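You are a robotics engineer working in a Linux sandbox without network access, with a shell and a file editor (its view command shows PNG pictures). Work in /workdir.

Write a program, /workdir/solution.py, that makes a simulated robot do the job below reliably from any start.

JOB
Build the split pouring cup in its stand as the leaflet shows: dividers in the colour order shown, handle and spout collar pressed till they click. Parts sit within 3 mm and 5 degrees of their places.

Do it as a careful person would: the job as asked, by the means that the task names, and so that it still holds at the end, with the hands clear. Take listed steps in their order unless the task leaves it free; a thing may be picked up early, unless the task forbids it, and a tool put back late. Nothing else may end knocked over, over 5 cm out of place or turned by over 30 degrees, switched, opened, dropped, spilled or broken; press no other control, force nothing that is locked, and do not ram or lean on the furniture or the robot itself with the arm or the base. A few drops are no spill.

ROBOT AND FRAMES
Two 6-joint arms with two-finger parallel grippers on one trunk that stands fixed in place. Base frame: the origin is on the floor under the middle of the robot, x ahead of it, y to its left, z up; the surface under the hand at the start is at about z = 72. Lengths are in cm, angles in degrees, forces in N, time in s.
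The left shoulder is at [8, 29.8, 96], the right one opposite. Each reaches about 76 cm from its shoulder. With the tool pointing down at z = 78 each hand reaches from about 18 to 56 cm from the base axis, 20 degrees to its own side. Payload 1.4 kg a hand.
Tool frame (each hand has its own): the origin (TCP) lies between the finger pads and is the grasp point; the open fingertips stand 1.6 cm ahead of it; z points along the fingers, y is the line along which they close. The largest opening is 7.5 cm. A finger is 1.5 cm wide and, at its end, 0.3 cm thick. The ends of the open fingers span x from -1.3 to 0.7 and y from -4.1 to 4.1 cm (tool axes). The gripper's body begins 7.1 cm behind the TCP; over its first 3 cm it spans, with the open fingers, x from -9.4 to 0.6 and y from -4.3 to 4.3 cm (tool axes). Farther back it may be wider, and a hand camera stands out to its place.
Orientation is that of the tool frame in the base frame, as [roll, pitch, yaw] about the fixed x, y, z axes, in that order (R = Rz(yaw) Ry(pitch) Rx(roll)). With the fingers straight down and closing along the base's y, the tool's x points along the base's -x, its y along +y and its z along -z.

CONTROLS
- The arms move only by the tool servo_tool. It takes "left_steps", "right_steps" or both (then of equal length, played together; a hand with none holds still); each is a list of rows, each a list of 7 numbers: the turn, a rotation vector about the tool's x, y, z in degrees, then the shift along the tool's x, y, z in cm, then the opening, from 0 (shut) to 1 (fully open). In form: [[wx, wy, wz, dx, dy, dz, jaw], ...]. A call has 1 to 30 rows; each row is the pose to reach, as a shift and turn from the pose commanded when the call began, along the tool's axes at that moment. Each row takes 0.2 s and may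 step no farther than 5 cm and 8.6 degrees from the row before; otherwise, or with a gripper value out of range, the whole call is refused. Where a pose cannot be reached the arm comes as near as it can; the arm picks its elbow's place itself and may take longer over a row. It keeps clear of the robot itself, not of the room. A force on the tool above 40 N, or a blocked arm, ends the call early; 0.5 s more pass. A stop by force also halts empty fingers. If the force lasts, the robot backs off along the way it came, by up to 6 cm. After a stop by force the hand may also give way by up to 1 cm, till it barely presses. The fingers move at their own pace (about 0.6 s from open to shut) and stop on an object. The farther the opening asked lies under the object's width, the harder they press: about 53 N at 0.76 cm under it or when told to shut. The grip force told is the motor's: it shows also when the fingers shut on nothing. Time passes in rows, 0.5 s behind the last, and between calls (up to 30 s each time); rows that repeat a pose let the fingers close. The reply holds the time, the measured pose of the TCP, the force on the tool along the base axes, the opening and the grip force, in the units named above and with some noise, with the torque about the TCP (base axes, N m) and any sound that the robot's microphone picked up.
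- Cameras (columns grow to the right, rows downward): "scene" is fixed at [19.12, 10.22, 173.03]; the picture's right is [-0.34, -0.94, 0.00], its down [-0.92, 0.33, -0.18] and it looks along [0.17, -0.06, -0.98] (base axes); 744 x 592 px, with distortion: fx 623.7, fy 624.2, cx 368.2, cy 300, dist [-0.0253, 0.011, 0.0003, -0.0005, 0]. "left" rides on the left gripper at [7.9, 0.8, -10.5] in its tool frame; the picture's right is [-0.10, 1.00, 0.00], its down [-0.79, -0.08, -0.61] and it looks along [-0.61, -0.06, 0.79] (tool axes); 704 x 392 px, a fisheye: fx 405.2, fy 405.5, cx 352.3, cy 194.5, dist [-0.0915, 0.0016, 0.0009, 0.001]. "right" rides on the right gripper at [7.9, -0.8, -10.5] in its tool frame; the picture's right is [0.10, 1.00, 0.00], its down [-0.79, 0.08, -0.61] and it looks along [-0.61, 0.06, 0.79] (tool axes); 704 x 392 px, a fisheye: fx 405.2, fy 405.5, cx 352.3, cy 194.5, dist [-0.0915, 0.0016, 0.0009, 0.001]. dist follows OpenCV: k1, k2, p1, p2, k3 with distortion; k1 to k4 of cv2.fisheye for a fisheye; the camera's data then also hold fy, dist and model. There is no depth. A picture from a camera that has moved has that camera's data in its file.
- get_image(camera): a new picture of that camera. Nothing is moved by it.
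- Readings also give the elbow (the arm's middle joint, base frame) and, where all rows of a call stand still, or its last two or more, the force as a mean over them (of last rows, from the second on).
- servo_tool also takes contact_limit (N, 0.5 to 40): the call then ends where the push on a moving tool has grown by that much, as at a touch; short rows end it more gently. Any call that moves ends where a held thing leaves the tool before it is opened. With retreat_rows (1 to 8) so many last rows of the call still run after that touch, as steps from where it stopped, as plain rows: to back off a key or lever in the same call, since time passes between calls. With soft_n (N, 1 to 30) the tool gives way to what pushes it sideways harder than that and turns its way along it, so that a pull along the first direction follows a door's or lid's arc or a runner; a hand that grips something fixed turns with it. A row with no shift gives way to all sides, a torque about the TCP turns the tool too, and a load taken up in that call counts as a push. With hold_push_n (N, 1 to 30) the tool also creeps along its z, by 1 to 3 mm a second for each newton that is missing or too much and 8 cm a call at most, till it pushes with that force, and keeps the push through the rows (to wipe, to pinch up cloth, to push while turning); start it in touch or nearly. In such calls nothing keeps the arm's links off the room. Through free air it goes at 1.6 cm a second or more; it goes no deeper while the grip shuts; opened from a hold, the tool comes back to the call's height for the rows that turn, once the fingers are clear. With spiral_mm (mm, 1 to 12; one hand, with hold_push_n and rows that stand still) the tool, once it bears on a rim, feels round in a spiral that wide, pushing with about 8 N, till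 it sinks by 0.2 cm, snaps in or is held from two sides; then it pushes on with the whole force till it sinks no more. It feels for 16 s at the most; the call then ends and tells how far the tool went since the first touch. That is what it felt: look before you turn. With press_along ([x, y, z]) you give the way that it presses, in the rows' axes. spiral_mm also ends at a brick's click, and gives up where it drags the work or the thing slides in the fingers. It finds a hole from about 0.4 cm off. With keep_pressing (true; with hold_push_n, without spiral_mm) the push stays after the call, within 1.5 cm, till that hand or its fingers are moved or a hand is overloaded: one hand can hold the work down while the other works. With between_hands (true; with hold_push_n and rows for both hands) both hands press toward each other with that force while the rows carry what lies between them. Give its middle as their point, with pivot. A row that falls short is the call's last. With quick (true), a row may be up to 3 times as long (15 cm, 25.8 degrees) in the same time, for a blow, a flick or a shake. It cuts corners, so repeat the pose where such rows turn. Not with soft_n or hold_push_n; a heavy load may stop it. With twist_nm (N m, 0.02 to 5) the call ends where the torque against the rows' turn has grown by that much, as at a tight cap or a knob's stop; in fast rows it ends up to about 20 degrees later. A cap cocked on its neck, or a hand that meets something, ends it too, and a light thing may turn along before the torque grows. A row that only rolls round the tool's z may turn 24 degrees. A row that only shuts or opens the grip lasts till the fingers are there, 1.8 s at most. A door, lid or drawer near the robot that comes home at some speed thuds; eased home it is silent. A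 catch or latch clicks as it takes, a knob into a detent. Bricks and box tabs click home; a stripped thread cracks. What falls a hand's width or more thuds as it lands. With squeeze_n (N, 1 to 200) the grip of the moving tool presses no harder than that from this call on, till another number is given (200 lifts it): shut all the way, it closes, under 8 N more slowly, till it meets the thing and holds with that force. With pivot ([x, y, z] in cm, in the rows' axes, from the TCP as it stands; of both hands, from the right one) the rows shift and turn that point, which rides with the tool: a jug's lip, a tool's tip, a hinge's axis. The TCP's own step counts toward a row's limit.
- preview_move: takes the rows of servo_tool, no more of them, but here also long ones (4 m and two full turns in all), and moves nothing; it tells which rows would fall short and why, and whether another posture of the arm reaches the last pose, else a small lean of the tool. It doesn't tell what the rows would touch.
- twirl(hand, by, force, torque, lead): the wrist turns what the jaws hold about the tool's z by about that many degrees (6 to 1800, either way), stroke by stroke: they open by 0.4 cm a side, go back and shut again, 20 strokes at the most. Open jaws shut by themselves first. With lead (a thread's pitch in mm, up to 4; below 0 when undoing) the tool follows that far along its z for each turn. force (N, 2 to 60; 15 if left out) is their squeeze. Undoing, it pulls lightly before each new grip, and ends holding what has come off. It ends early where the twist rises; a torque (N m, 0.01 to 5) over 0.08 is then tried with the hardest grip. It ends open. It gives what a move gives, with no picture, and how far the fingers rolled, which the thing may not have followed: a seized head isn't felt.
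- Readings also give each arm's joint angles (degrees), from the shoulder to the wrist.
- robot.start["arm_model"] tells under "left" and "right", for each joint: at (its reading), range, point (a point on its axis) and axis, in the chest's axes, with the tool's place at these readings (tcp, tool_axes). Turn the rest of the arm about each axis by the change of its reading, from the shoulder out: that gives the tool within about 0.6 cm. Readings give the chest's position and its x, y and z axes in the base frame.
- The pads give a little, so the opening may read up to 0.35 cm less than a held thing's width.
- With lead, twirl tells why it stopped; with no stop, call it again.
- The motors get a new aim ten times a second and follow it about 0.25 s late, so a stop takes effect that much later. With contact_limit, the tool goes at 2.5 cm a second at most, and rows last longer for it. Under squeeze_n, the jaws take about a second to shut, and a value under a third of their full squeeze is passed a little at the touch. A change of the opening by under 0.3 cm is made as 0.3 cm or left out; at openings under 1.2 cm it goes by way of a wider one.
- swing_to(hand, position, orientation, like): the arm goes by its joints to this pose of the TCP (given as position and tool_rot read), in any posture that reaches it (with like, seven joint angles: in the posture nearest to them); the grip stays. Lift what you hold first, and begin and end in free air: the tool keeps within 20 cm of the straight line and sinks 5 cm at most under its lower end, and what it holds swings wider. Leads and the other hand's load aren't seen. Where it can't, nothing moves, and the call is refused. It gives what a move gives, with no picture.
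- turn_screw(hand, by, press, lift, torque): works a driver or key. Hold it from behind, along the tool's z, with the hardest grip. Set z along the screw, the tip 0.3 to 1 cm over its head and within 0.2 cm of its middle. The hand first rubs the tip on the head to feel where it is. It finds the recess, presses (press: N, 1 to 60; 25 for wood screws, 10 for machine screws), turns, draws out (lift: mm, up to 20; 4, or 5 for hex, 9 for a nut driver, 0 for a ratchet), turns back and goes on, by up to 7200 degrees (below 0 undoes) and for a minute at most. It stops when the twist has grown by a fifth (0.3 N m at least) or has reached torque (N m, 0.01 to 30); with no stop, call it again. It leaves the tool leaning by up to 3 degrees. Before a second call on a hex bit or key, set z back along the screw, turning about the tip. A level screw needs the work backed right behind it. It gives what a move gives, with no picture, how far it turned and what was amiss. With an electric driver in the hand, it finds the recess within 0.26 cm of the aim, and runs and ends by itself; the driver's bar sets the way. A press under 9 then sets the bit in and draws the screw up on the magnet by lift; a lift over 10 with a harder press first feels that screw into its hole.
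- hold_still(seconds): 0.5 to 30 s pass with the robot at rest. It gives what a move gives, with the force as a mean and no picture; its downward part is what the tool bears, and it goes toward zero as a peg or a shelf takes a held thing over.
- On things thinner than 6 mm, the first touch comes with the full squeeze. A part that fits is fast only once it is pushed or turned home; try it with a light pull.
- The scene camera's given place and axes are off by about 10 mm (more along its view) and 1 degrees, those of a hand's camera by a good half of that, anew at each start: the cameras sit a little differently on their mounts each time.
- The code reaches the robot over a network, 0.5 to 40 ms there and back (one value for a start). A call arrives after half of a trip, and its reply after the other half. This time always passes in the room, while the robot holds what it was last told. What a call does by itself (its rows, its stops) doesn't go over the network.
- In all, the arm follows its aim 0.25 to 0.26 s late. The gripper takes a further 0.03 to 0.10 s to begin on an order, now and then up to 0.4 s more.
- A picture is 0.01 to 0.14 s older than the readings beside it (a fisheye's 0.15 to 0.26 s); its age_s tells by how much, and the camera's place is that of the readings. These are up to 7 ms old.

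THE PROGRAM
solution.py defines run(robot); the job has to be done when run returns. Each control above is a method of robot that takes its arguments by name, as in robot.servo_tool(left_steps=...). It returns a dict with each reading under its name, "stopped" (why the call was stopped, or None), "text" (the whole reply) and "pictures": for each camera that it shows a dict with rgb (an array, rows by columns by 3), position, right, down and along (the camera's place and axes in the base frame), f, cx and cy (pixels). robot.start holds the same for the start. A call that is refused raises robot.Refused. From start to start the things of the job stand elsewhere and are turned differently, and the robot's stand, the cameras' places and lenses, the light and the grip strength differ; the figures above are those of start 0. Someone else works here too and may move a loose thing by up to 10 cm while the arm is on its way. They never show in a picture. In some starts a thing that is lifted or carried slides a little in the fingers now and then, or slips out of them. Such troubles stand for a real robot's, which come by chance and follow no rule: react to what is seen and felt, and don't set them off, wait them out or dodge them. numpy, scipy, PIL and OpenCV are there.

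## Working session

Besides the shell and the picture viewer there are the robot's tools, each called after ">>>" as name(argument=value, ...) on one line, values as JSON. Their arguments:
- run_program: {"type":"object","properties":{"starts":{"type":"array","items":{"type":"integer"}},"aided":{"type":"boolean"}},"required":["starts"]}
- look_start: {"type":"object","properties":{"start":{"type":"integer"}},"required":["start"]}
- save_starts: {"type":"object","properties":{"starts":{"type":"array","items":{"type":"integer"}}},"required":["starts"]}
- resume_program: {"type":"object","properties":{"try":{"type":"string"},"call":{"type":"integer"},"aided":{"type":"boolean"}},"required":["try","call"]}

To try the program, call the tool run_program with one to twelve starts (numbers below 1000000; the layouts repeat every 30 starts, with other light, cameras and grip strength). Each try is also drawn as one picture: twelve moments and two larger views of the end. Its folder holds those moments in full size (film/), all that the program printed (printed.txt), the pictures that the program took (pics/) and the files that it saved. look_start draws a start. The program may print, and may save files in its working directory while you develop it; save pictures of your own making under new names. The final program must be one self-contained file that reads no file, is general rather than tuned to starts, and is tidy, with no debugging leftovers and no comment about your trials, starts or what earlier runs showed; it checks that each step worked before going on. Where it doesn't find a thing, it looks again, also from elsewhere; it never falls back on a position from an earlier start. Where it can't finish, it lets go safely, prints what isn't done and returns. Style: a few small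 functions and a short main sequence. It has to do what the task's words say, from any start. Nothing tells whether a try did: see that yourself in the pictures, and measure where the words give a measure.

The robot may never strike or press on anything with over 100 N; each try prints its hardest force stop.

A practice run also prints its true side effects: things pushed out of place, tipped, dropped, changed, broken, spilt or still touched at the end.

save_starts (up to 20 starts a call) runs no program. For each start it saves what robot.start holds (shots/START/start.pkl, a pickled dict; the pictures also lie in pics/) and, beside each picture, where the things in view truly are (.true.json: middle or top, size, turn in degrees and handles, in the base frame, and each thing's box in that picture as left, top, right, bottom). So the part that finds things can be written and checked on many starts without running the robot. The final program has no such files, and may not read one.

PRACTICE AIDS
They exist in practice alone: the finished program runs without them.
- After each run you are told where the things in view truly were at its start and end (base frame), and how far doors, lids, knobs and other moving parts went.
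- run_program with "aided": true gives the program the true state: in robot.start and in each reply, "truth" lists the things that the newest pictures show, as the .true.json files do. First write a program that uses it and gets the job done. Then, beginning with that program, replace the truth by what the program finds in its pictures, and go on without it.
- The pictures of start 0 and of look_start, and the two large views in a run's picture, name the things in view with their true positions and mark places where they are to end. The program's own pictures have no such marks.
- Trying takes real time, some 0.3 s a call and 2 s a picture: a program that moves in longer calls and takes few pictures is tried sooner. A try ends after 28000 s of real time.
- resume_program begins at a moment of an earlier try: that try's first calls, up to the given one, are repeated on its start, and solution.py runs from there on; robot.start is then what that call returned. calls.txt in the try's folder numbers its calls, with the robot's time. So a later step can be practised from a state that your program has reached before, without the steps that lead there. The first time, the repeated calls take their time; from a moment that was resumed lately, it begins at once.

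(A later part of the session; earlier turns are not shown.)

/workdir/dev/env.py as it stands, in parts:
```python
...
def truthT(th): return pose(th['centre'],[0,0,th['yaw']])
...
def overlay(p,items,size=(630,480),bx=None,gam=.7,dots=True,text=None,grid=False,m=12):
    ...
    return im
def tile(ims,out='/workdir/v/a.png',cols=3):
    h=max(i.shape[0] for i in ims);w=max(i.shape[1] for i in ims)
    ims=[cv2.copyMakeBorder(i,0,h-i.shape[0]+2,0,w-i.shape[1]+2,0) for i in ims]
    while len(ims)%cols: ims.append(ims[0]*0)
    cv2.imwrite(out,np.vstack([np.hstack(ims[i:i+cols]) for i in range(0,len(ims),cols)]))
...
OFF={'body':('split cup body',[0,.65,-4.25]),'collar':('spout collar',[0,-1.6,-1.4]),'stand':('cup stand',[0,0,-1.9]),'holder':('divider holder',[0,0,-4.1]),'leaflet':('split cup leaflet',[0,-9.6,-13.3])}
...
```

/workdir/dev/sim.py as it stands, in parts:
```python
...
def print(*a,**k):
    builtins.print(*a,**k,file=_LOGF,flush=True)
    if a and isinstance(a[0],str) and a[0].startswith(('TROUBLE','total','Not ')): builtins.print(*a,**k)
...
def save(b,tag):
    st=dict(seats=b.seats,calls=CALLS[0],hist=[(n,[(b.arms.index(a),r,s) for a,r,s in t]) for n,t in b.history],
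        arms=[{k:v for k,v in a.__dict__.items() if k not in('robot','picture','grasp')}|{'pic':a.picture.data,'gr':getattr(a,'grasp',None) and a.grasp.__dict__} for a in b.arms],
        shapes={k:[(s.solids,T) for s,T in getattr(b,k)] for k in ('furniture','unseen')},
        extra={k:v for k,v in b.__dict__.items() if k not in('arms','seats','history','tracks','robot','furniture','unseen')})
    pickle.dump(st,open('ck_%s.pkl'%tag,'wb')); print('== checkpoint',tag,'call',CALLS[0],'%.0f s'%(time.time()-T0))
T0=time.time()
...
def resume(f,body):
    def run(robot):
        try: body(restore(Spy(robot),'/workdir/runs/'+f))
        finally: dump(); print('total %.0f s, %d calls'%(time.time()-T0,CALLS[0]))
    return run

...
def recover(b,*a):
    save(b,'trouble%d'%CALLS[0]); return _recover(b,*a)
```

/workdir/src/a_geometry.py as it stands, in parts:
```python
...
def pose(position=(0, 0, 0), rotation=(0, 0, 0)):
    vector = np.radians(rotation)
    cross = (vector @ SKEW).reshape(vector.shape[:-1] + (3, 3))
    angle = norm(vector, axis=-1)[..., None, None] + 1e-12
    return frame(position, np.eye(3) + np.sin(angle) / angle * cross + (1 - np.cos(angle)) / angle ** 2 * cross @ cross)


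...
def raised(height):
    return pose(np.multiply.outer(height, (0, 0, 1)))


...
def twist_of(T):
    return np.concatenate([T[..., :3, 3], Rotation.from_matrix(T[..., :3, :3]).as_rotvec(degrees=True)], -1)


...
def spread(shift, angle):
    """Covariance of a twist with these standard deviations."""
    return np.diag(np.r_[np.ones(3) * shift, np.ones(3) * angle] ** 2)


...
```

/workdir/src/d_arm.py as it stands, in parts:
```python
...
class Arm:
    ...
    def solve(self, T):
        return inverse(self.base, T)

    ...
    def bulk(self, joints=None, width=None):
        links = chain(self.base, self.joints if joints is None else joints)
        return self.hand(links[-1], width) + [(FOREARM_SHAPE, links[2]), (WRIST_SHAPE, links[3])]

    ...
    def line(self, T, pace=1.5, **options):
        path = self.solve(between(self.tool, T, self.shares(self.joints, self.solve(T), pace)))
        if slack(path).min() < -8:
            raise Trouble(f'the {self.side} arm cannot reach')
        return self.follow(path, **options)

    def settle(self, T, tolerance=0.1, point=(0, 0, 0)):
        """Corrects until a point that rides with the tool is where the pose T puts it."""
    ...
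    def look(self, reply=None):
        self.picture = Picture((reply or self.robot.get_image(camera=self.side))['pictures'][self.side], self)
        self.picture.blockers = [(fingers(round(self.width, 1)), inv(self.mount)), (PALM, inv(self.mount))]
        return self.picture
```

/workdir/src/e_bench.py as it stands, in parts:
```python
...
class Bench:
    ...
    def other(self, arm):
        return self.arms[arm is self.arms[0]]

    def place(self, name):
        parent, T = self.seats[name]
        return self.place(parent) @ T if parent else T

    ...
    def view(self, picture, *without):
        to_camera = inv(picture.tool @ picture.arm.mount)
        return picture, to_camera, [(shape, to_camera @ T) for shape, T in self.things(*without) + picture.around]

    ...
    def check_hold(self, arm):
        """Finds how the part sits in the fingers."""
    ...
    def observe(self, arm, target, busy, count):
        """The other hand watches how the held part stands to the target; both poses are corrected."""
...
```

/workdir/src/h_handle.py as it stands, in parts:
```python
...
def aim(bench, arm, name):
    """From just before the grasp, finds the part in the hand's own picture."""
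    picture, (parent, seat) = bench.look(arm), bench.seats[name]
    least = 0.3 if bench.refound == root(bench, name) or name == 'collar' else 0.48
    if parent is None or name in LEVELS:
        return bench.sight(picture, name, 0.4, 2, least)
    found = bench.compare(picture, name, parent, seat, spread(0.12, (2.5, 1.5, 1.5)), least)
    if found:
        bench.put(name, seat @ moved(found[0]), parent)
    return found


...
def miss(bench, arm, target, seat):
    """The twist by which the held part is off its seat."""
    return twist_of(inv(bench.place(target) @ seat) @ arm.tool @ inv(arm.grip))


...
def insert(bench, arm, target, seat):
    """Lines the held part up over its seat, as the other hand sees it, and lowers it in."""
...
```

View /workdir/runs/039_start118/a.png

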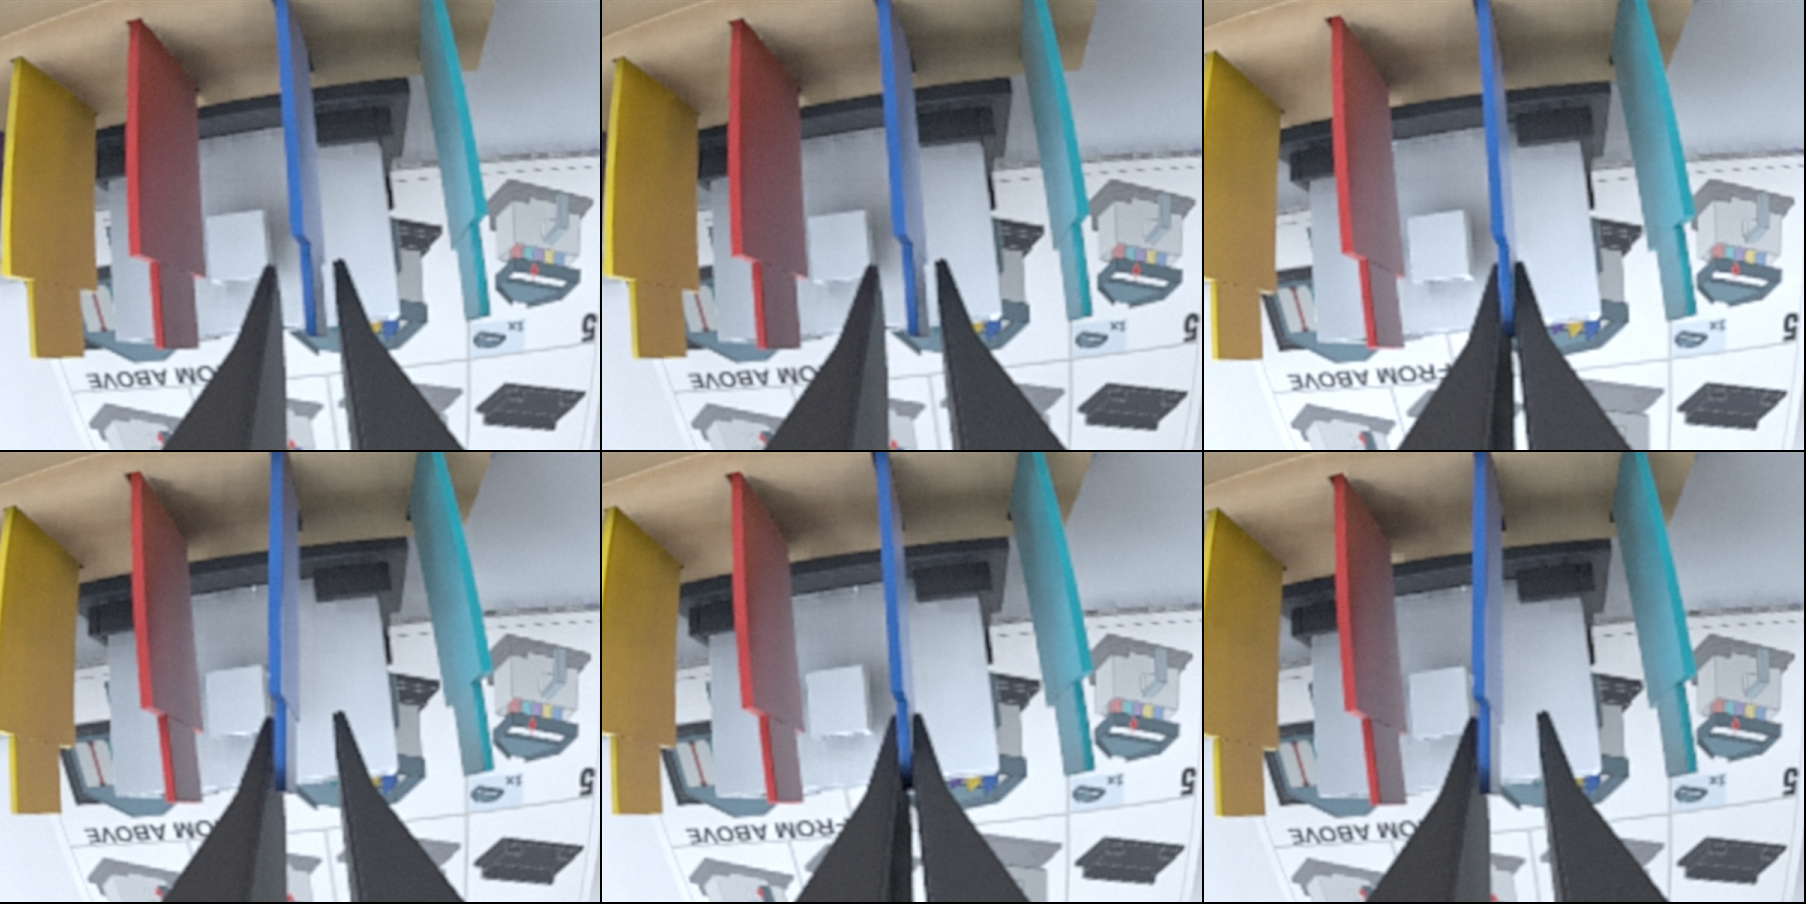

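```bash
cd /workdir && for r in 035 036 038 039; do echo $r; cut -c1-100 runs/${r}_start118/trace.txt | sed -n 3,12p; done; python3 dev/mont.py 2>&1 | head -3; cat dev/mont.py
```

```text
035
157 l 3 t 315.3 [37.17  8.05 89.16] [-176.9  -47.2 -107.4] w 1.37 jaw 1.40 g 0.2 F [-2.0, -0.5, 0.2]
159 l 30 t 321.9 [44.8   5.89 84.07] [-158.1   37.9  157.8] w 1.37 jaw 1.40 g 0.2 F [3.8, -0.1, -0.6
160 l 8 t 324.1 [47.1   5.59 85.06] [-175.    46.8  137.8] w 1.37 jaw 1.40 g 0.1 F [0.9, -0.3, -0.1]
163 l 2 t 325.7 [47.27  5.47 84.92] [-174.2   47.   137. ] w 1.37 jaw 1.40 g 0.2 F [-3.2, 1.1, 0.3] 
165 l 2 t 326.7 [47.41  5.47 84.89] [-174.3   46.8  137.1] w 1.37 jaw 1.40 g 0.1 F [-3.1, 1.2, 0.7] 
167 l 5 t 328.3 [49.19  3.32 82.39] [-174.6   46.8  137.2] w 1.37 jaw 1.40 g 0.1 F [-2.5, 1.5, 0.2] 
169 l 2 t 329.3 [49.43  3.39 82.26] [-174.4   46.8  137.1] w 1.37 jaw 1.40 g 0.1 F [-1.1, 0.5, 1.5] 
171 l 3 t 330.7 [49.49  3.32 82.34] [-174.1   46.9  137. ] w 0.14 jaw 0.00 g 58.3 F [-2.7, 1.1, 0.3]
173 l 6 t 332.5 [49.61  3.24 86.62] [-174.1   46.8  136.9] w 0.14 jaw 0.00 g 58.0 F [0.2, -0.1, -1.6
176 r 3 t 334.4 [40.52 -7.5  99.06] [-159.   -13.6  -40.9] w 0.0 jaw 0.00 g 41.3 F [-0.4, -0.1, 1.0]
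036
155 l 3 t 315.2 [37.15  8.07 89.2 ] [-177.3  -47.5 -107.1] w 1.37 jaw 1.40 g 0.2 F [-2.5, -0.5, 0.3]
156 l 30 t 321.8 [44.71  5.96 84.08] [-157.8   37.7  158.1] w 1.37 jaw 1.40 g 0.0 F [4.4, -1.4, -1.0
157 l 8 t 323.9 [47.08  5.53 85.09] [-175.3   46.9  137.4] w 1.37 jaw 1.40 g 0.1 F [1.8, -0.6, -0.1]
160 l 4 t 325.9 [47.07  5.47 84.99] [-174.1   48.1  143. ] w 1.37 jaw 1.40 g 0.0 F [3.5, -0.8, -2.1]
161 l 5 t 327.4 [49.16  3.64 82.05] [-174.1   47.8  143.3] w 1.37 jaw 1.40 g 0.0 F [-3.5, 2.6, 0.5] 
162 l 2 t 328.4 [49.23  3.55 82.2 ] [-173.7   47.7  143.7] w 1.37 jaw 1.40 g 0.0 F [-0.5, 0.6, -1.6]
163 l 2 t 329.3 [49.24  3.38 82.28] [-174.4   48.1  142.8] w 1.37 jaw 1.40 g 0.0 F [1.4, -1.1, 0.7] 
166 l 3 t 330.9 [49.24  3.36 82.29] [-174.4   48.3  142.8] w 0.94 jaw 1.00 g 0.1 F [2.5, -0.9, -1.0]
169 l 3 t 332.2 [49.19  3.37 82.25] [-174.4   48.1  142.8] w 0.65 jaw 0.60 g 0.0 F [1.1, -0.6, -1.2]
172 l 3 t 334.0 [49.22  3.34 82.28] [-174.5   48.3  142.7] w 0.36 jaw 0.30 g 0.1 F [0.5, -0.4, -1.2]
038
155 l 3 t 315.1 [37.16  8.05 89.18] [-177.4  -47.3 -106.8] w 1.37 jaw 1.40 g 0.1 F [-2.6, -0.9, 0.4]
156 l 30 t 321.6 [44.73  5.9  84.04] [-157.7   37.9  158. ] w 1.37 jaw 1.40 g 0.2 F [4.7, -0.4, -1.0
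157 l 8 t 323.8 [47.12  5.48 85.1 ] [-175.8   47.1  137. ] w 1.37 jaw 1.40 g 0.1 F [1.8, -0.9, 0.1] 
160 l 2 t 325.4 [47.07  5.5  84.8 ] [-175.    46.8  137.3] w 1.37 jaw 1.40 g 0.2 F [-3.6, 1.7, 0.4] 
161 l 2 t 326.4 [47.39  5.3  85.16] [-175.7   47.7  136.8] w 1.37 jaw 1.40 g 0.1 F [-2.7, 1.2, -0.6]
162 l 2 t 327.4 [47.32  5.45 85.05] [-175.6   47.1  137.1] w 1.37 jaw 1.40 g 0.1 F [-2.4, 0.9, -0.2]
163 l 5 t 328.9 [49.23  3.3  82.18] [-175.4   46.7  137. ] w 1.37 jaw 1.40 g 0.0 F [-2.5, 1.3, 1.4] 
164 l 2 t 329.8 [49.36  3.19 82.34] [-175.6   47.2  137.1] w 1.37 jaw 1.40 g 0.0 F [3.2, -0.9, -0.8]
165 l 2 t 330.8 [49.38  3.27 82.28] [-175.3   47.2  137.1] w 1.37 jaw 1.40 g 0.1 F [1.8, -0.2, 0.3] 
166 l 2 t 331.7 [49.22  3.23 82.15] [-175.5   47.2  137. ] w 1.37 jaw 1.40 g 0.1 F [1.6, -0.7, -0.5]
039
155 l 3 t 315.2 [37.15  8.07 89.2 ] [-177.3  -47.5 -107.1] w 1.37 jaw 1.40 g 0.2 F [-2.5, -0.5, 0.3]
156 l 30 t 321.9 [44.73  5.9  84.08] [-157.8   37.7  157.9] w 1.37 jaw 1.40 g 0.0 F [5.2, -2.0, -1.2
157 l 8 t 324.1 [47.    5.58 84.99] [-175.2   46.6  137.5] w 1.37 jaw 1.40 g 0.1 F [1.0, -0.2, -0.4]
160 l 2 t 325.8 [47.24  5.39 85.04] [-175.5   47.4  136.9] w 1.37 jaw 1.40 g 0.0 F [-1.9, 1.5, -0.8]
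161 l 5 t 327.3 [49.36  3.36 82.17] [-175.9   47.3  136.7] w 1.37 jaw 1.40 g 0.0 F [-2.1, 2.0, -0.2]
162 l 2 t 328.3 [49.48  3.22 82.43] [-175.6   47.4  137. ] w 1.37 jaw 1.40 g 0.0 F [0.1, 0.2, -1.2] 
163 l 2 t 329.2 [49.36  3.27 82.27] [-175.6   47.1  136.9] w 1.37 jaw 1.40 g 0.2 F [1.0, 0.5, -0.5] 
168 l 3 t 331.4 [49.4   3.27 82.27] [-175.9   47.2  136.9] w 0.14 jaw 0.00 g 58.0 F [1.2, -1.0, 1.2]
171 l 3 t 333.0 [49.29  3.3  82.21] [-175.7   46.9  137. ] w 1.37 jaw 1.40 g 0.0 F [0.7, -0.3, 0.2] 
174 l 3 t 334.6 [49.31  3.32 82.21] [-175.8   46.9  137. ] w 0.14 jaw 0.00 g 58.1 F [2.1, 0.0, 1.9] 
== 0 [39.06, 27.11, 94.16] [27.17, -3.38, 94.11] [-0.01, -0.01, 95.98] [ 19.12  10.22 173.03] [ 0.1717 -0.0619 -0.9832] (592, 744, 3)
    split cup body [63.4, 10.3, 76.2] [12.0, 6.7, 8.5] 25.0 0 [72.0, 80.5]
    blue divider [42.7, 19.0, 77.5] [0.3, 4.7, 9.9] -135.0 2 [72.6, 82.5]
import pickle, numpy as np, cv2, json
from PIL import Image
def load(s): return pickle.load(open(f'/workdir/shots/{s}/start.pkl','rb'))
for b in range(5):
    ims=[load(s)['pictures']['scene']['rgb'] for s in range(b*6,b*6+6)]
    m=np.vstack([np.hstack(ims[:3]),np.hstack(ims[3:])])
    Image.fromarray(m).save(f'v/m{b}.png')
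for s in range(30):
    t={}
    for c in ['scene','left','right']:
        for th in json.load(open(f'shots/{s}/pics/000_{c}.true.json'))['things']: t[th['name']]=th
    st=load(s)
    print('==',s, st['left_position'],st['right_position'],st['chest position'], st['pictures']['scene']['position'], st['pictures']['scene']['along'], st['pictures']['scene']['rgb'].shape)
    for n,th in t.items():
        print('   ',n,th.get('centre'),th.get('size'),th.get('yaw'),th.get('tilt'),th.get('foot_top_z'))
```

```bash
cd /workdir && python3 - <<'E'
def sub(f,a,b):
    s=open('src/'+f).read(); assert s.count(a)==1,(f,a,s.count(a)); open('src/'+f,'w').write(s.replace(a,b))
sub('h_handle.py',"spread(0.12, (2.5, 1.5, 1.5)), least)","spread(0.12, (1, 2, 0.2) if name in TINTS else (2.5, 1.5, 1.5)), least)")
E
sed -n 246,322p runs/033_start82/log.txt | grep -v "  down" | cut -c1-130
cat > dev/mf.py <<'E'
import sys,glob,cv2,numpy as np
d=sys.argv[1]; ims=[]
for k in sys.argv[2:]:
    im=cv2.imread(glob.glob('/workdir/runs/%s/f%03d_*.jpg'%(d,int(k)))[0]); im=cv2.copyMakeBorder(im,0,482-im.shape[0],0,632-im.shape[1],0); cv2.putText(im,k,(3,15),0,.5,(0,255,255),1); ims.append(im)
while len(ims)%3: ims.append(ims[0]*0)
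cv2.imwrite('/workdir/v/a.png',np.vstack([np.hstack(ims[i:i+3]) for i in range(0,len(ims),3)]))
E
```

```text
== checkpoint collar call 547 1303 s
   f113 <550> l collar 249 0.48 [-0.55 -0.4   0.4   0.14 -0.45 -0.32]
plan collar left [  6.13   0.42   2.88 123.13 123.13  -8.61] [  60.    17.5   72.    -0.    -0.  -180. ]
   f114 <553> l collar 326 0.56 [-0.05  0.28  0.08  0.29 -0.11  0.14]
   f115 <565> l collar 339 0.66 [ 0.16  0.07 -0.05 -0.07 -1.79 -0.27]
   f116 <567> l collar 295 0.57 [ 0.01  0.02 -0.02  0.28 -0.08 -0.02]
   f117 <575> l collar 241 0.46 [ 0.05 -0.24 -0.2  -1.57 -0.21  0.02]
plan collar left [   6.13   -0.09    2.82 -101.5   101.5    41.01] False
   f118 <580> l collar 263 0.60 [-0.03  0.03  0.24 -0.41 -0.3  -0.12]
   f119 <586> l collar 114 0.46 [ 0.2  -0.22  0.09 -0.48 -2.25 -0.33]
== checkpoint collar_picked call 586 1379 s
   f120 <591> l collar 114 0.45 [ 0.01  0.11 -0.07  0.22 -0.48 -0.17]
   f121 <593> r body 118 0.57 [ 0.78 -0.36 -0.41  1.2  -0.11 -0.4 ]
   f122 <593> r collar 93 0.29 [-0.17  0.3  -0.5  -0.63 -0.19 -0.  ]
   f123 <596> r body 99 0.52 [-0.41 -0.19  0.29 -0.27 -0.16  0.05]
   f124 <596> r collar 128 0.38 [ 0.06  0.01 -0.35  0.49  0.08  0.38]
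  seen [ 0.05  0.37  1.92  0.27 -0.77 -0.09]
   f125 <628> l collar 114 0.46 [-0.01  0.04 -0.   -0.65  0.1  -0.16]
   f126 <630> r body 99 0.50 [ 0.73 -0.35 -1.04 -0.32 -0.65 -0.19]
   f127 <630> r collar 121 0.33 [ 0.39 -0.16  0.22  0.07  0.43  0.03]
   f128 <632> r body 103 0.54 [-0.48 -0.09  0.36 -0.03  0.04  0.34]
   f129 <632> r collar 143 0.39 [ 0.4  -0.21  0.17  0.17  0.05  0.04]
  seen [ 0.23  0.01  2.82 -0.19  0.35  0.05]
   f130 <659> l collar 118 0.47 [ 0.02 -0.13  0.01 -1.83 -0.48 -0.2 ]
   f131 <661> r body 120 0.58 [ 0.61 -0.1  -0.74  0.07 -0.62  0.06]
   f132 <661> r collar 112 0.37 [ 0.17  0.15  0.11  0.5   0.58 -0.02]
   f133 <663> r body 122 0.58 [ 0.12 -0.28 -0.03 -0.27 -0.06  0.16]
   f134 <663> r collar 121 0.33 [ 0.18  0.09  0.16  0.42  0.36 -0.04]
  seen [ 0.18  0.08  2.66 -1.    0.08 -0.33]
   f135 <696> l collar 126 0.50 [-0.   -0.05 -0.05 -2.81 -0.6   0.22]
   f136 <699> r body 96 0.66 [ 0.68 -0.01 -0.75  0.6  -0.17  0.58]
   f137 <699> r collar 220 0.50 [-0.4   0.16  0.04  0.02  0.32 -0.12]
   f138 <702> r body 116 0.56 [-0.18 -0.18  0.23  0.35  0.44  0.24]
   f139 <702> r collar 146 0.44 [-0.02 -0.05  0.36  0.2   0.03 -0.23]
  seen [-0.35  0.21  2.67 -2.87 -0.34  0.15]
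TROUBLE the collar does not go into the body
== checkpoint trouble722 call 722 1631 s
   f140 <726> r stand 139 0.43 [ 0.1   0.31 -0.42  0.39 -0.17 -0.04]
   f141 <729> l collar 134 0.53 [-0.03 -0.06 -0.02 -2.91 -0.43 -0.27]
   f142 <737> l collar 203 0.38 [ 0.06  0.25  0.38 -0.18 -0.32  0.94]
plan collar left [  6.13  -0.13   2.77 -98.86  98.86  44.01] False
   f143 <740> l collar 169 0.39 [ 0.18 -0.17  0.01 -0.02 -0.29 -0.77]
   f144 <746> l collar 119 0.49 [ 0.05  0.03 -0.09 -0.23 -0.07 -0.4 ]
== checkpoint collar_picked call 746 1682 s
   f145 <750> l collar 118 0.48 [ 0.   -0.02  0.01  0.01  0.04 -0.13]
   f146 <752> r body 94 0.60 [ 0.52 -0.23 -0.33  0.31 -0.14  0.18]
   f147 <752> r collar 195 0.43 [-0.11  0.15 -0.56 -0.07  0.34 -0.3 ]
   f148 <755> r body 122 0.54 [-0.21 -0.27  0.41  0.06  0.03 -0.07]
   f149 <755> r collar 107 0.33 [ 0.06 -0.11 -0.61  0.63 -0.12 -0.23]
  seen [-0.11  0.01  1.86  0.54 -0.16 -0.28]
  press left 3.0 [ 0.03  0.04 -0.05 -0.01  0.1   0.01] 0.2 False
  press left 6.0 [ 0.2   0.01 -0.    0.11  0.21 -0.05] 0.2 False
```

```bash
cd /workdir && cat > solution.py <<'E'
exec(open('/workdir/dev/sim.py').read())
def tr(b):
    b.arms[0].robot.get_image(camera='scene'); c=TRUTH.get('spout collar',{}); h=TRUTH.get('split cup body',{})
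    C=truthT(c)@pose(OFF['collar'][1]); B=truthT(h)@pose(OFF['body'][1])
    return 'TRUE rel %s ctilt %s ft %s body %s %s %s'%(twist_of(inv(B@COLLAR_SEAT)@C)[[0,1,2,5]],c.get('tilt'),c.get('foot_top_z'),h.get('centre'),h.get('tilt'),h.get('yaw'))
_c=Arm.coax
def go(b):
    arm=[a for a in b.arms if a.held][0]; eye=b.other(arm); ims=[]
    def coax(self,T,p):
        _c(self,T,p); print('    ',tr(b)); pic=b.look(eye); v=b.view(pic)
        ims.append(overlay(pic,[(SHAPES['collar'],v[1]@b.place('body')@COLLAR_SEAT)],dots=False,m=25)); tile(ims,'a.png',3)
        if len(ims)==6: raise SystemExit
    Arm.coax=coax
    insert(b,arm,'body',COLLAR_SEAT)
run=resume('033_start82/ck_collar_picked.pkl',go)
E
grep -n "checkpoint collar_picked" runs/033_start82/log.txt; ls runs/033_start82/*.pkl | tr '\n' ' '
```

```text
256:== checkpoint collar_picked call 586 1379 s
309:== checkpoint collar_picked call 746 1682 s
runs/033_start82/ck_blue.pkl runs/033_start82/ck_blue_picked.pkl runs/033_start82/ck_body.pkl runs/033_start82/ck_body_picked.pkl runs/033_start82/ck_collar.pkl runs/033_start82/ck_collar_picked.pkl runs/033_start82/ck_handle.pkl runs/033_start82/ck_handle_picked.pkl runs/033_start82/ck_purple.pkl runs/033_start82/ck_purple_picked.pkl runs/033_start82/ck_red.pkl runs/033_start82/ck_red_picked.pkl runs/033_start82/ck_teal.pkl runs/033_start82/ck_teal_picked.pkl runs/033_start82/ck_trouble115.pkl runs/033_start82/ck_trouble126.pkl runs/033_start82/ck_trouble206.pkl runs/033_start82/ck_trouble217.pkl runs/033_start82/ck_trouble356.pkl runs/033_start82/ck_trouble369.pkl runs/033_start82/ck_trouble722.pkl runs/033_start82/ck_trouble99.pkl runs/033_start82/ck_yellow.pkl runs/033_start82/ck_yellow_picked.pkl runs/033_start82/log.pkl 
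```

```bash
cd /workdir && sed -i "s#033_start82/ck_collar_picked.pkl#033_start82/ck_trouble722.pkl#" solution.py && sed -i "s#open('ck_%s.pkl'%tag,'wb')#open('ck%d_%s.pkl'%(CALLS[0],tag),'wb')#; s#'trouble%d'%CALLS\[0\]#'trouble'#" dev/sim.py && python3 dev/mf.py 033_start82 120 121 122 123 124 129
```

```text
(no output)
```

>>> resume_program(try="033_start82", call=722, aided=true)

```text
start 82: the program ran to its end; ended at 1162 s after 62 calls; force stops 0; side effects: sc collar is still touched; picture: runs/040_start82/film.png
truly, at the start (base frame, cm): split cup body middle [68.9, 5.5, 76.2], turned 20.0 degrees; blue divider middle [44.9, 7.4, 77.5], turned -124.0 degrees; yellow divider middle [40.8, 1.4, 77.5], turned -124.0 degrees; purple divider middle [38.8, -1.5, 77.5], turned -124.0 degrees; teal divider middle [46.9, 10.3, 77.5], turned -124.0 degrees; red divider middle [42.8, 4.4, 77.5], turned -124.0 degrees; cup handle middle [36.1, -5.5, 78.1], turned -124.0 degrees; spout collar middle [57.5, 15.1, 73.4], turned 121.0 degrees; divider holder middle [41.3, 2.2, 76.1], turned -124.0 degrees; cup stand middle [56.2, -8.1, 74.1], turned -135.0 degrees; yellow painting t-shirt middle [25.7, -40.6, 72.2], its own corners (two of the hem, then the upper outer ends) [[30.4, -68.7, 72.2], [53.9, -45.2, 72.2], [35.5, -14.6, 72.3], [-0.2, -50.3, 72.3]], the middle of its top edge [11.4, -26.2, 72.2], 100% lying open
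truly, at the end (base frame, cm): split cup body middle [55.8, -7.8, 77.4], turned -135.0 degrees; blue divider middle [58.9, -5.6, 78.5], turned -135.0 degrees; yellow divider middle [57.6, -6.9, 78.5], turned -135.0 degrees; purple divider middle [56.3, -8.2, 78.5], turned -135.0 degrees; teal divider middle [54.9, -9.6, 78.5], turned -135.0 degrees; red divider middle [53.6, -10.9, 78.5], turned -135.0 degrees; cup handle middle [52.5, -4.4, 77.8], turned -135.0 degrees; spout collar middle [57.5, -8.4, 83.5], turned -135.0 degrees; cup stand middle [56.2, -8.1, 74.1], turned -135.0 degrees; divider holder middle [40.6, 1.6, 76.1], turned -129.0 degrees; split cup leaflet middle [75.0, -18.8, 85.3], turned -129.0 degrees; yellow painting t-shirt middle [25.7, -40.6, 72.2], its own corners (two of the hem, then the upper outer ends) [[30.4, -68.7, 72.2], [53.9, -45.2, 72.2], [35.5, -14.6, 72.3], [-0.2, -50.3, 72.3]], the middle of its top edge [11.4, -26.2, 72.2], 100% lying open
total 965 s, 784 calls
```

```bash
cd /workdir && cut -c1-200 runs/040_start82/log.txt
```

```text
   f000 <725> l collar 135 0.53 [ 0.02 -0.13 -0.02 -2.94 -0.39 -0.14]
   f001 <728> r body 126 0.60 [ 0.79 -0.22 -0.53 -0.35 -0.82 -0.06]
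   f002 <728> r collar 113 0.35 [-0.02 -0.13 -0.16  0.57  0.89  0.17]
   f003 <731> r body 70 0.54 [-0.07  0.09 -0.15  0.23 -0.2  -0.47]
   f004 <731> r collar 170 0.48 [ 0.03 -0.2  -0.3  -0.12  0.16  0.71]
  seen [ 0.16 -0.29  2.37 -2.7   0.06  0.05]
     TRUE rel [-0.71 -0.69  1.05 -0.  ] ctilt 7 ft [81.1, 85.5] body [55.7, -7.8, 77.4] 0 -135.0
  down [-0.57 -0.59  0.97  6.5  -3.    0.  ] [-0.59 -0.65  0.85  6.21 -3.03  0.06]
     TRUE rel [-0.14 -0.13  0.95 -0.  ] ctilt 6 ft [81.2, 85.4] body [55.8, -7.8, 77.5] 1 -135.0
  down [ 0.28  0.26  0.97  6.5  -3.    0.  ] [ 0.33  0.12  0.82  6.11 -2.97  0.05]
     TRUE rel [-0.07 -0.06  0.75 -0.  ] ctilt 2 ft [81.4, 84.8] body [55.8, -7.8, 77.5] 0 -135.0
  down [ 0.3   0.29  0.56  3.25 -1.5   0.  ] [ 0.24  0.02  0.62  2.65 -1.49  0.12]
     TRUE rel [-0.21  0.79  0.85 -0.  ] ctilt 0 ft [81.7, 84.5] body [55.8, -7.8, 77.4] 0 -135.0
  down [0.25 0.25 0.2  0.   0.   0.  ] [ 0.19  0.77  0.68  1.43 -0.02 -0.03]
     TRUE rel [-0.21  0.79  0.75 -0.  ] ctilt 0 ft [81.7, 84.6] body [55.8, -7.8, 77.5] 0 -135.0
  down [ 0.   0.  -0.3  0.   0.   0. ] [ 0.07  0.78  0.67  2.26  0.09 -0.01]
   f005 <765> l collar 93 0.52 [ 0.03  0.01 -0.03 -2.27 -0.4  -0.34]
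   f006 <768> r body 107 0.53 [ 0.69 -0.56 -0.75 -0.28 -0.2  -0.11]
   f007 <768> r collar 102 0.29 [-0.04 -0.05  0.26  0.58  0.32  0.52]
   f008 <770> r body 101 0.67 [-0.12  0.18  0.16 -0.02 -0.24 -0.47]
   f009 <770> r collar 124 0.43 [-0.04 -0.08  0.33  0.4   0.4   0.81]
  seen [-0.    0.16  2.86 -1.53 -0.04  0.21]
     TRUE rel [-0.78 -0.62  1.25 -0.  ] ctilt 7 ft [81.3, 85.7] body [55.8, -7.8, 77.4] 0 -135.0
total 965 s, 784 calls
```

View /workdir/runs/040_start82/a.png

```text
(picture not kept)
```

```bash
cd /workdir && cat > dev/x_hook.py <<'E'
exec(open('/workdir/dev/sim.py').read())
def offs(corner,stages):
    corner=np.array((*corner,0)); tilt=np.array((-6.5*corner[1],3*corner[0],0))
    return [pose(corner*(6+out,2.7+out,0)+(0,0,h),sh*tilt+(0,0,yaw))@pose(-corner*(6,2.7,0)) for out,h,sh,yaw in stages]
def trials(b,strats,errs,corner=(-1,-1)):
    arm=[a for a in b.arms if a.held][0]; VERB[0]=0; fresh=False; res={}
    pt=lambda: inv(arm.grip)[:3,3]
    for e in errs:
        for k,st in strats.items():
            goal=lambda h: b.place('body')@raised(h)@COLLAR_SEAT@arm.grip
            if not fresh:
                arm.settle(goal(2.6),.2,pt()); b.check_hold(arm); b.observe(arm,'body',arm.bulk(arm.solve(goal(0))),2); fresh=True
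            home=b.place('body')@COLLAR_SEAT@pose(e[:3],(0,0,e[3])); way=offs(corner,st); zs=[]
            arm.settle(home@way[0]@arm.grip,.1,pt())
            for o in way[1:]:
                arm.coax(home@o@arm.grip,pt()); zs.append(miss(b,arm,'body',COLLAR_SEAT)[2])
            ok=zs[-1]<.45; res.setdefault(k,[]).append(int(ok)); print(e,k,ok,np.array(zs),miss(b,arm,'body',COLLAR_SEAT),arm.clicked)
            if arm.clicked: print('TROUBLE clicked',res); return
            arm.line(raised(.8)@arm.tool,.6,free=False); arm.line(goal(2.),free=False); fresh=ok
    print('total',res)
HEAD=[(.55,1.3,1,0),(.55,.35,1,0),(-.3,.35,1,0)]
E
cat > solution.py <<'E'
exec(open('/workdir/dev/x_hook.py').read())
S={'old':HEAD+[(-.3,.25,.5,0),(-.25,.2,0,0)],
   'dith':HEAD+[(-.3,.1,.55,y) for y in (-1.2,1.2,-.6,0)]+[(-.2,.1,.1,0)]}
def go(b): trials(b,S,[(0,0,0,0),(0,0,0,-1),(0,0,0,1),(0,0,0,-.5),(0,0,0,.5)])
run=resume('033_start82/ck_trouble722.pkl',go)
E
```

```text
(no output)
```

>>> resume_program(try="033_start82", call=722)

```text
start 82: the program ran to its end; ended at 1390 s after 253 calls; force stops 0; side effects: sc collar is still touched; picture: runs/041_start82/film.png
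truly, at the start (base frame, cm): split cup body middle [68.9, 5.5, 76.2], turned 20.0 degrees; blue divider middle [44.9, 7.4, 77.5], turned -124.0 degrees; yellow divider middle [40.8, 1.4, 77.5], turned -124.0 degrees; purple divider middle [38.8, -1.5, 77.5], turned -124.0 degrees; teal divider middle [46.9, 10.3, 77.5], turned -124.0 degrees; red divider middle [42.8, 4.4, 77.5], turned -124.0 degrees; cup handle middle [36.1, -5.5, 78.1], turned -124.0 degrees; spout collar middle [57.5, 15.1, 73.4], turned 121.0 degrees; divider holder middle [41.3, 2.2, 76.1], turned -124.0 degrees; cup stand middle [56.2, -8.1, 74.1], turned -135.0 degrees; yellow painting t-shirt middle [25.7, -40.6, 72.2], its own corners (two of the hem, then the upper outer ends) [[30.4, -68.7, 72.2], [53.9, -45.2, 72.2], [35.5, -14.6, 72.3], [-0.2, -50.3, 72.3]], the middle of its top edge [11.4, -26.2, 72.2], 100% lying open
truly, at the end (base frame, cm): split cup body middle [55.8, -7.8, 77.4], turned -135.0 degrees; blue divider middle [59.0, -5.6, 78.5], turned -135.0 degrees; yellow divider middle [57.6, -6.9, 78.5], turned -135.0 degrees; purple divider middle [56.3, -8.2, 78.5], turned -135.0 degrees; teal divider middle [54.9, -9.6, 78.5], turned -135.0 degrees; red divider middle [53.5, -10.9, 78.5], turned -134.0 degrees; cup handle middle [52.4, -4.5, 77.8], turned -135.0 degrees; spout collar middle [57.6, -9.5, 84.3], turned -134.0 degrees; cup stand middle [56.2, -8.2, 74.1], turned -135.0 degrees; divider holder middle [40.6, 1.6, 76.1], turned -129.0 degrees; split cup leaflet middle [75.0, -18.8, 85.3], turned -129.0 degrees; yellow painting t-shirt middle [25.7, -40.6, 72.2], its own corners (two of the hem, then the upper outer ends) [[30.4, -68.7, 72.2], [53.9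, -45.2, 72.2], [35.5, -14.6, 72.3], [-0.2, -50.3, 72.3]], the middle of its top edge [11.4, -26.2, 72.2], 100% lying open
total {'old': [1, 1, 1, 1, 0], 'dith': [0, 0, 0, 1, 0]}
total 525 s, 975 calls
```

```bash
cd /workdir && cut -c1-200 runs/041_start82/log.txt
```

```text
(0, 0, 0, 0) old True [0.88 0.93 0.71 0.2 ] [ 0.18  0.17  0.2  -0.24  0.07 -0.01] False
(0, 0, 0, 0) dith False [1.07 1.12 0.84 0.83 0.89 0.83 0.84] [ 0.15  0.68  0.84  2.13 -0.32  0.11] False
(0, 0, 0, -1) old True [1.01 0.96 0.61 0.27] [ 0.17  0.24  0.27  0.3  -0.37 -0.84] False
(0, 0, 0, -1) dith False [1.08 1.01 0.8  0.67 0.7  0.7  0.84] [ 0.1   0.71  0.84  2.14 -0.15 -0.9 ] False
(0, 0, 0, 1) old True [1.02 0.89 0.54 0.1 ] [ 0.21  0.1   0.1  -0.29  0.07  1.09] False
(0, 0, 0, 1) dith False [0.89 1.05 0.64 0.63 0.68 0.65 0.64] [ 0.18  0.5   0.64  1.57 -0.32  1.  ] False
(0, 0, 0, -0.5) old True [0.86 1.02 0.59 0.27] [ 0.27  0.24  0.27  0.18  0.   -0.56] False
(0, 0, 0, -0.5) dith True [0.89 0.93 0.57 0.33 0.49 0.53 0.28] [ 0.2   0.29  0.28  0.86 -0.21 -0.63] False
(0, 0, 0, 0.5) old False [1.   0.96 0.88 0.87] [0.1  0.7  0.87 1.41 0.11 0.56] False
(0, 0, 0, 0.5) dith False [0.96 1.09 1.05 1.28 1.17 1.19 0.89] [ 0.16  0.66  0.89  1.88 -0.07  0.42] False
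total {'old': [1, 1, 1, 1, 0], 'dith': [0, 0, 0, 1, 0]}
total 525 s, 975 calls
```

```bash
cd /workdir && sed -i "s/zs.append(miss(b,arm,'body',COLLAR_SEAT)\[2\])/zs.append(miss(b,arm,'body',COLLAR_SEAT)[:3])/; s/ok=zs\[-1\]<.45/ok=zs[-1][2]<.45/; s/print(e,k,ok,np.array(zs),miss(b,arm,'body',COLLAR_SEAT),arm.clicked)/print(e,k,ok,*zs,arm.clicked)/" dev/x_hook.py && cat > solution.py <<'E'
exec(open('/workdir/dev/x_hook.py').read())
S={'deep':[(.55,1.2,1.3,0),(.55,.05,1.3,0),(-.2,.05,1.3,0),(-.1,.1,.6,0),(-.05,.1,0,0)],
   'fast':[(.55,1.2,1.3,0),(.55,.05,1.3,0),(-.2,.05,1.3,0),(-.1,.1,0,0)],
   'level':[(0,1.3,0,0),(0,.7,0,0),(0,.2,0,0)]}
def go(b): trials(b,S,[(0,0,0,0),(0,0,.2,0),(.15,-.15,-.15,0),(-.15,.15,0,.5),(0,0,.1,-.5)])
run=resume('033_start82/ck_trouble722.pkl',go)
E
```

```text
(no output)
```

>>> resume_program(try="033_start82", call=722)

```text
start 82: the program ran to its end; ended at 1460 s after 285 calls; force stops 0; side effects: sc collar is still touched; picture: runs/042_start82/film.png
truly, at the start (base frame, cm): split cup body middle [68.9, 5.5, 76.2], turned 20.0 degrees; blue divider middle [44.9, 7.4, 77.5], turned -124.0 degrees; yellow divider middle [40.8, 1.4, 77.5], turned -124.0 degrees; purple divider middle [38.8, -1.5, 77.5], turned -124.0 degrees; teal divider middle [46.9, 10.3, 77.5], turned -124.0 degrees; red divider middle [42.8, 4.4, 77.5], turned -124.0 degrees; cup handle middle [36.1, -5.5, 78.1], turned -124.0 degrees; spout collar middle [57.5, 15.1, 73.4], turned 121.0 degrees; divider holder middle [41.3, 2.2, 76.1], turned -124.0 degrees; cup stand middle [56.2, -8.1, 74.1], turned -135.0 degrees; yellow painting t-shirt middle [25.7, -40.6, 72.2], its own corners (two of the hem, then the upper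 outer ends) [[30.4, -68.7, 72.2], [53.9, -45.2, 72.2], [35.5, -14.6, 72.3], [-0.2, -50.3, 72.3]], the middle of its top edge [11.4, -26.2, 72.2], 100% lying open
truly, at the end (base frame, cm): split cup body middle [55.7, -7.7, 77.4], turned -134.0 degrees; blue divider middle [58.9, -5.4, 78.5], turned -134.0 degrees; yellow divider middle [57.6, -6.8, 78.5], turned -134.0 degrees; purple divider middle [56.2, -8.2, 78.5], turned -134.0 degrees; teal divider middle [54.9, -9.5, 78.5], turned -134.0 degrees; red divider middle [53.6, -10.9, 78.5], turned -134.0 degrees; cup handle middle [52.4, -4.4, 77.8], turned -134.0 degrees; spout collar middle [57.5, -9.3, 84.4], turned -134.0 degrees; cup stand middle [56.2, -8.1, 74.1], turned -135.0 degrees; split cup leaflet middle [75.0, -18.8, 85.3], turned -129.0 degrees; divider holder middle [40.6, 1.6, 76.1], turned -129.0 degrees; yellow painting t-shirt middle [25.7, -40.6, 72.2], its own corners (two of the hem, then the upper outer ends) [[30.4, -68.7, 72.2], [53.9, -45.2, 72.2], [35.5, -14.6, 72.3], [-0.2, -50.3, 72.3]], the middle of its top edge [11.4, -26.2, 72.2], 100% lying open
total {'deep': [0, 0, 1, 0, 0], 'fast': [0, 0, 1, 0, 1], 'level': [0, 0, 1, 0, 0]}
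total 633 s, 1007 calls
```

```bash
cd /workdir && cut -c1-200 runs/042_start82/log.txt
```

```text
(0, 0, 0, 0) deep False [-0.56 -0.61  0.92] [0.13 0.12 0.78] [0.06 0.15 0.74] [0.02 0.63 0.8 ] False
(0, 0, 0, 0) fast False [-0.67 -0.58  0.81] [0.13 0.19 0.94] [-0.04  0.71  0.82] False
(0, 0, 0, 0) level False [-0.11  0.2   0.94] [0.01 0.43 0.93] False
(0, 0, 0.2, 0) deep False [-0.48 -0.6   1.09] [0.18 0.07 1.  ] [0.03 0.04 0.78] [-0.    0.34  0.81] False
(0, 0, 0.2, 0) fast False [-0.68 -0.63  1.04] [0.11 0.13 0.99] [0.02 0.54 0.84] False
(0, 0, 0.2, 0) level False [-0.05  0.16  1.08] [0.07 0.32 0.93] False
(0.15, -0.15, -0.15, 0) deep True [-0.41 -0.78  0.74] [ 0.25 -0.01  0.65] [0.23 0.01 0.41] [0.   0.02 0.21] False
(0.15, -0.15, -0.15, 0) fast True [-0.39 -0.74  0.73] [ 0.24 -0.01  0.78] [0.2  0.09 0.16] False
(0.15, -0.15, -0.15, 0) level True [ 0.08 -0.32  0.38] [ 0.03 -0.05  0.2 ] False
(-0.15, 0.15, 0, 0.5) deep False [-0.78 -0.42  0.93] [-0.21  0.17  0.86] [-0.25  0.14  0.8 ] [-0.19  0.75  0.76] False
(-0.15, 0.15, 0, 0.5) fast False [-0.67 -0.46  0.95] [-0.19  0.25  0.93] [-0.12  0.7   0.79] False
(-0.15, 0.15, 0, 0.5) level False [-0.14  0.25  0.76] [-0.11  0.54  0.75] False
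(0, 0, 0.1, -0.5) deep False [-0.47 -0.61  0.85] [0.18 0.1  0.92] [0.06 0.11 0.69] [0.03 0.16 0.7 ] False
(0, 0, 0.1, -0.5) fast True [-0.49 -0.62  0.87] [0.22 0.2  1.06] [0.12 0.19 0.25] False
(0, 0, 0.1, -0.5) level False [0.01 0.1  0.95] [0.06 0.27 0.88] False
total {'deep': [0, 0, 1, 0, 0], 'fast': [0, 0, 1, 0, 1], 'level': [0, 0, 1, 0, 0]}
total 633 s, 1007 calls
```

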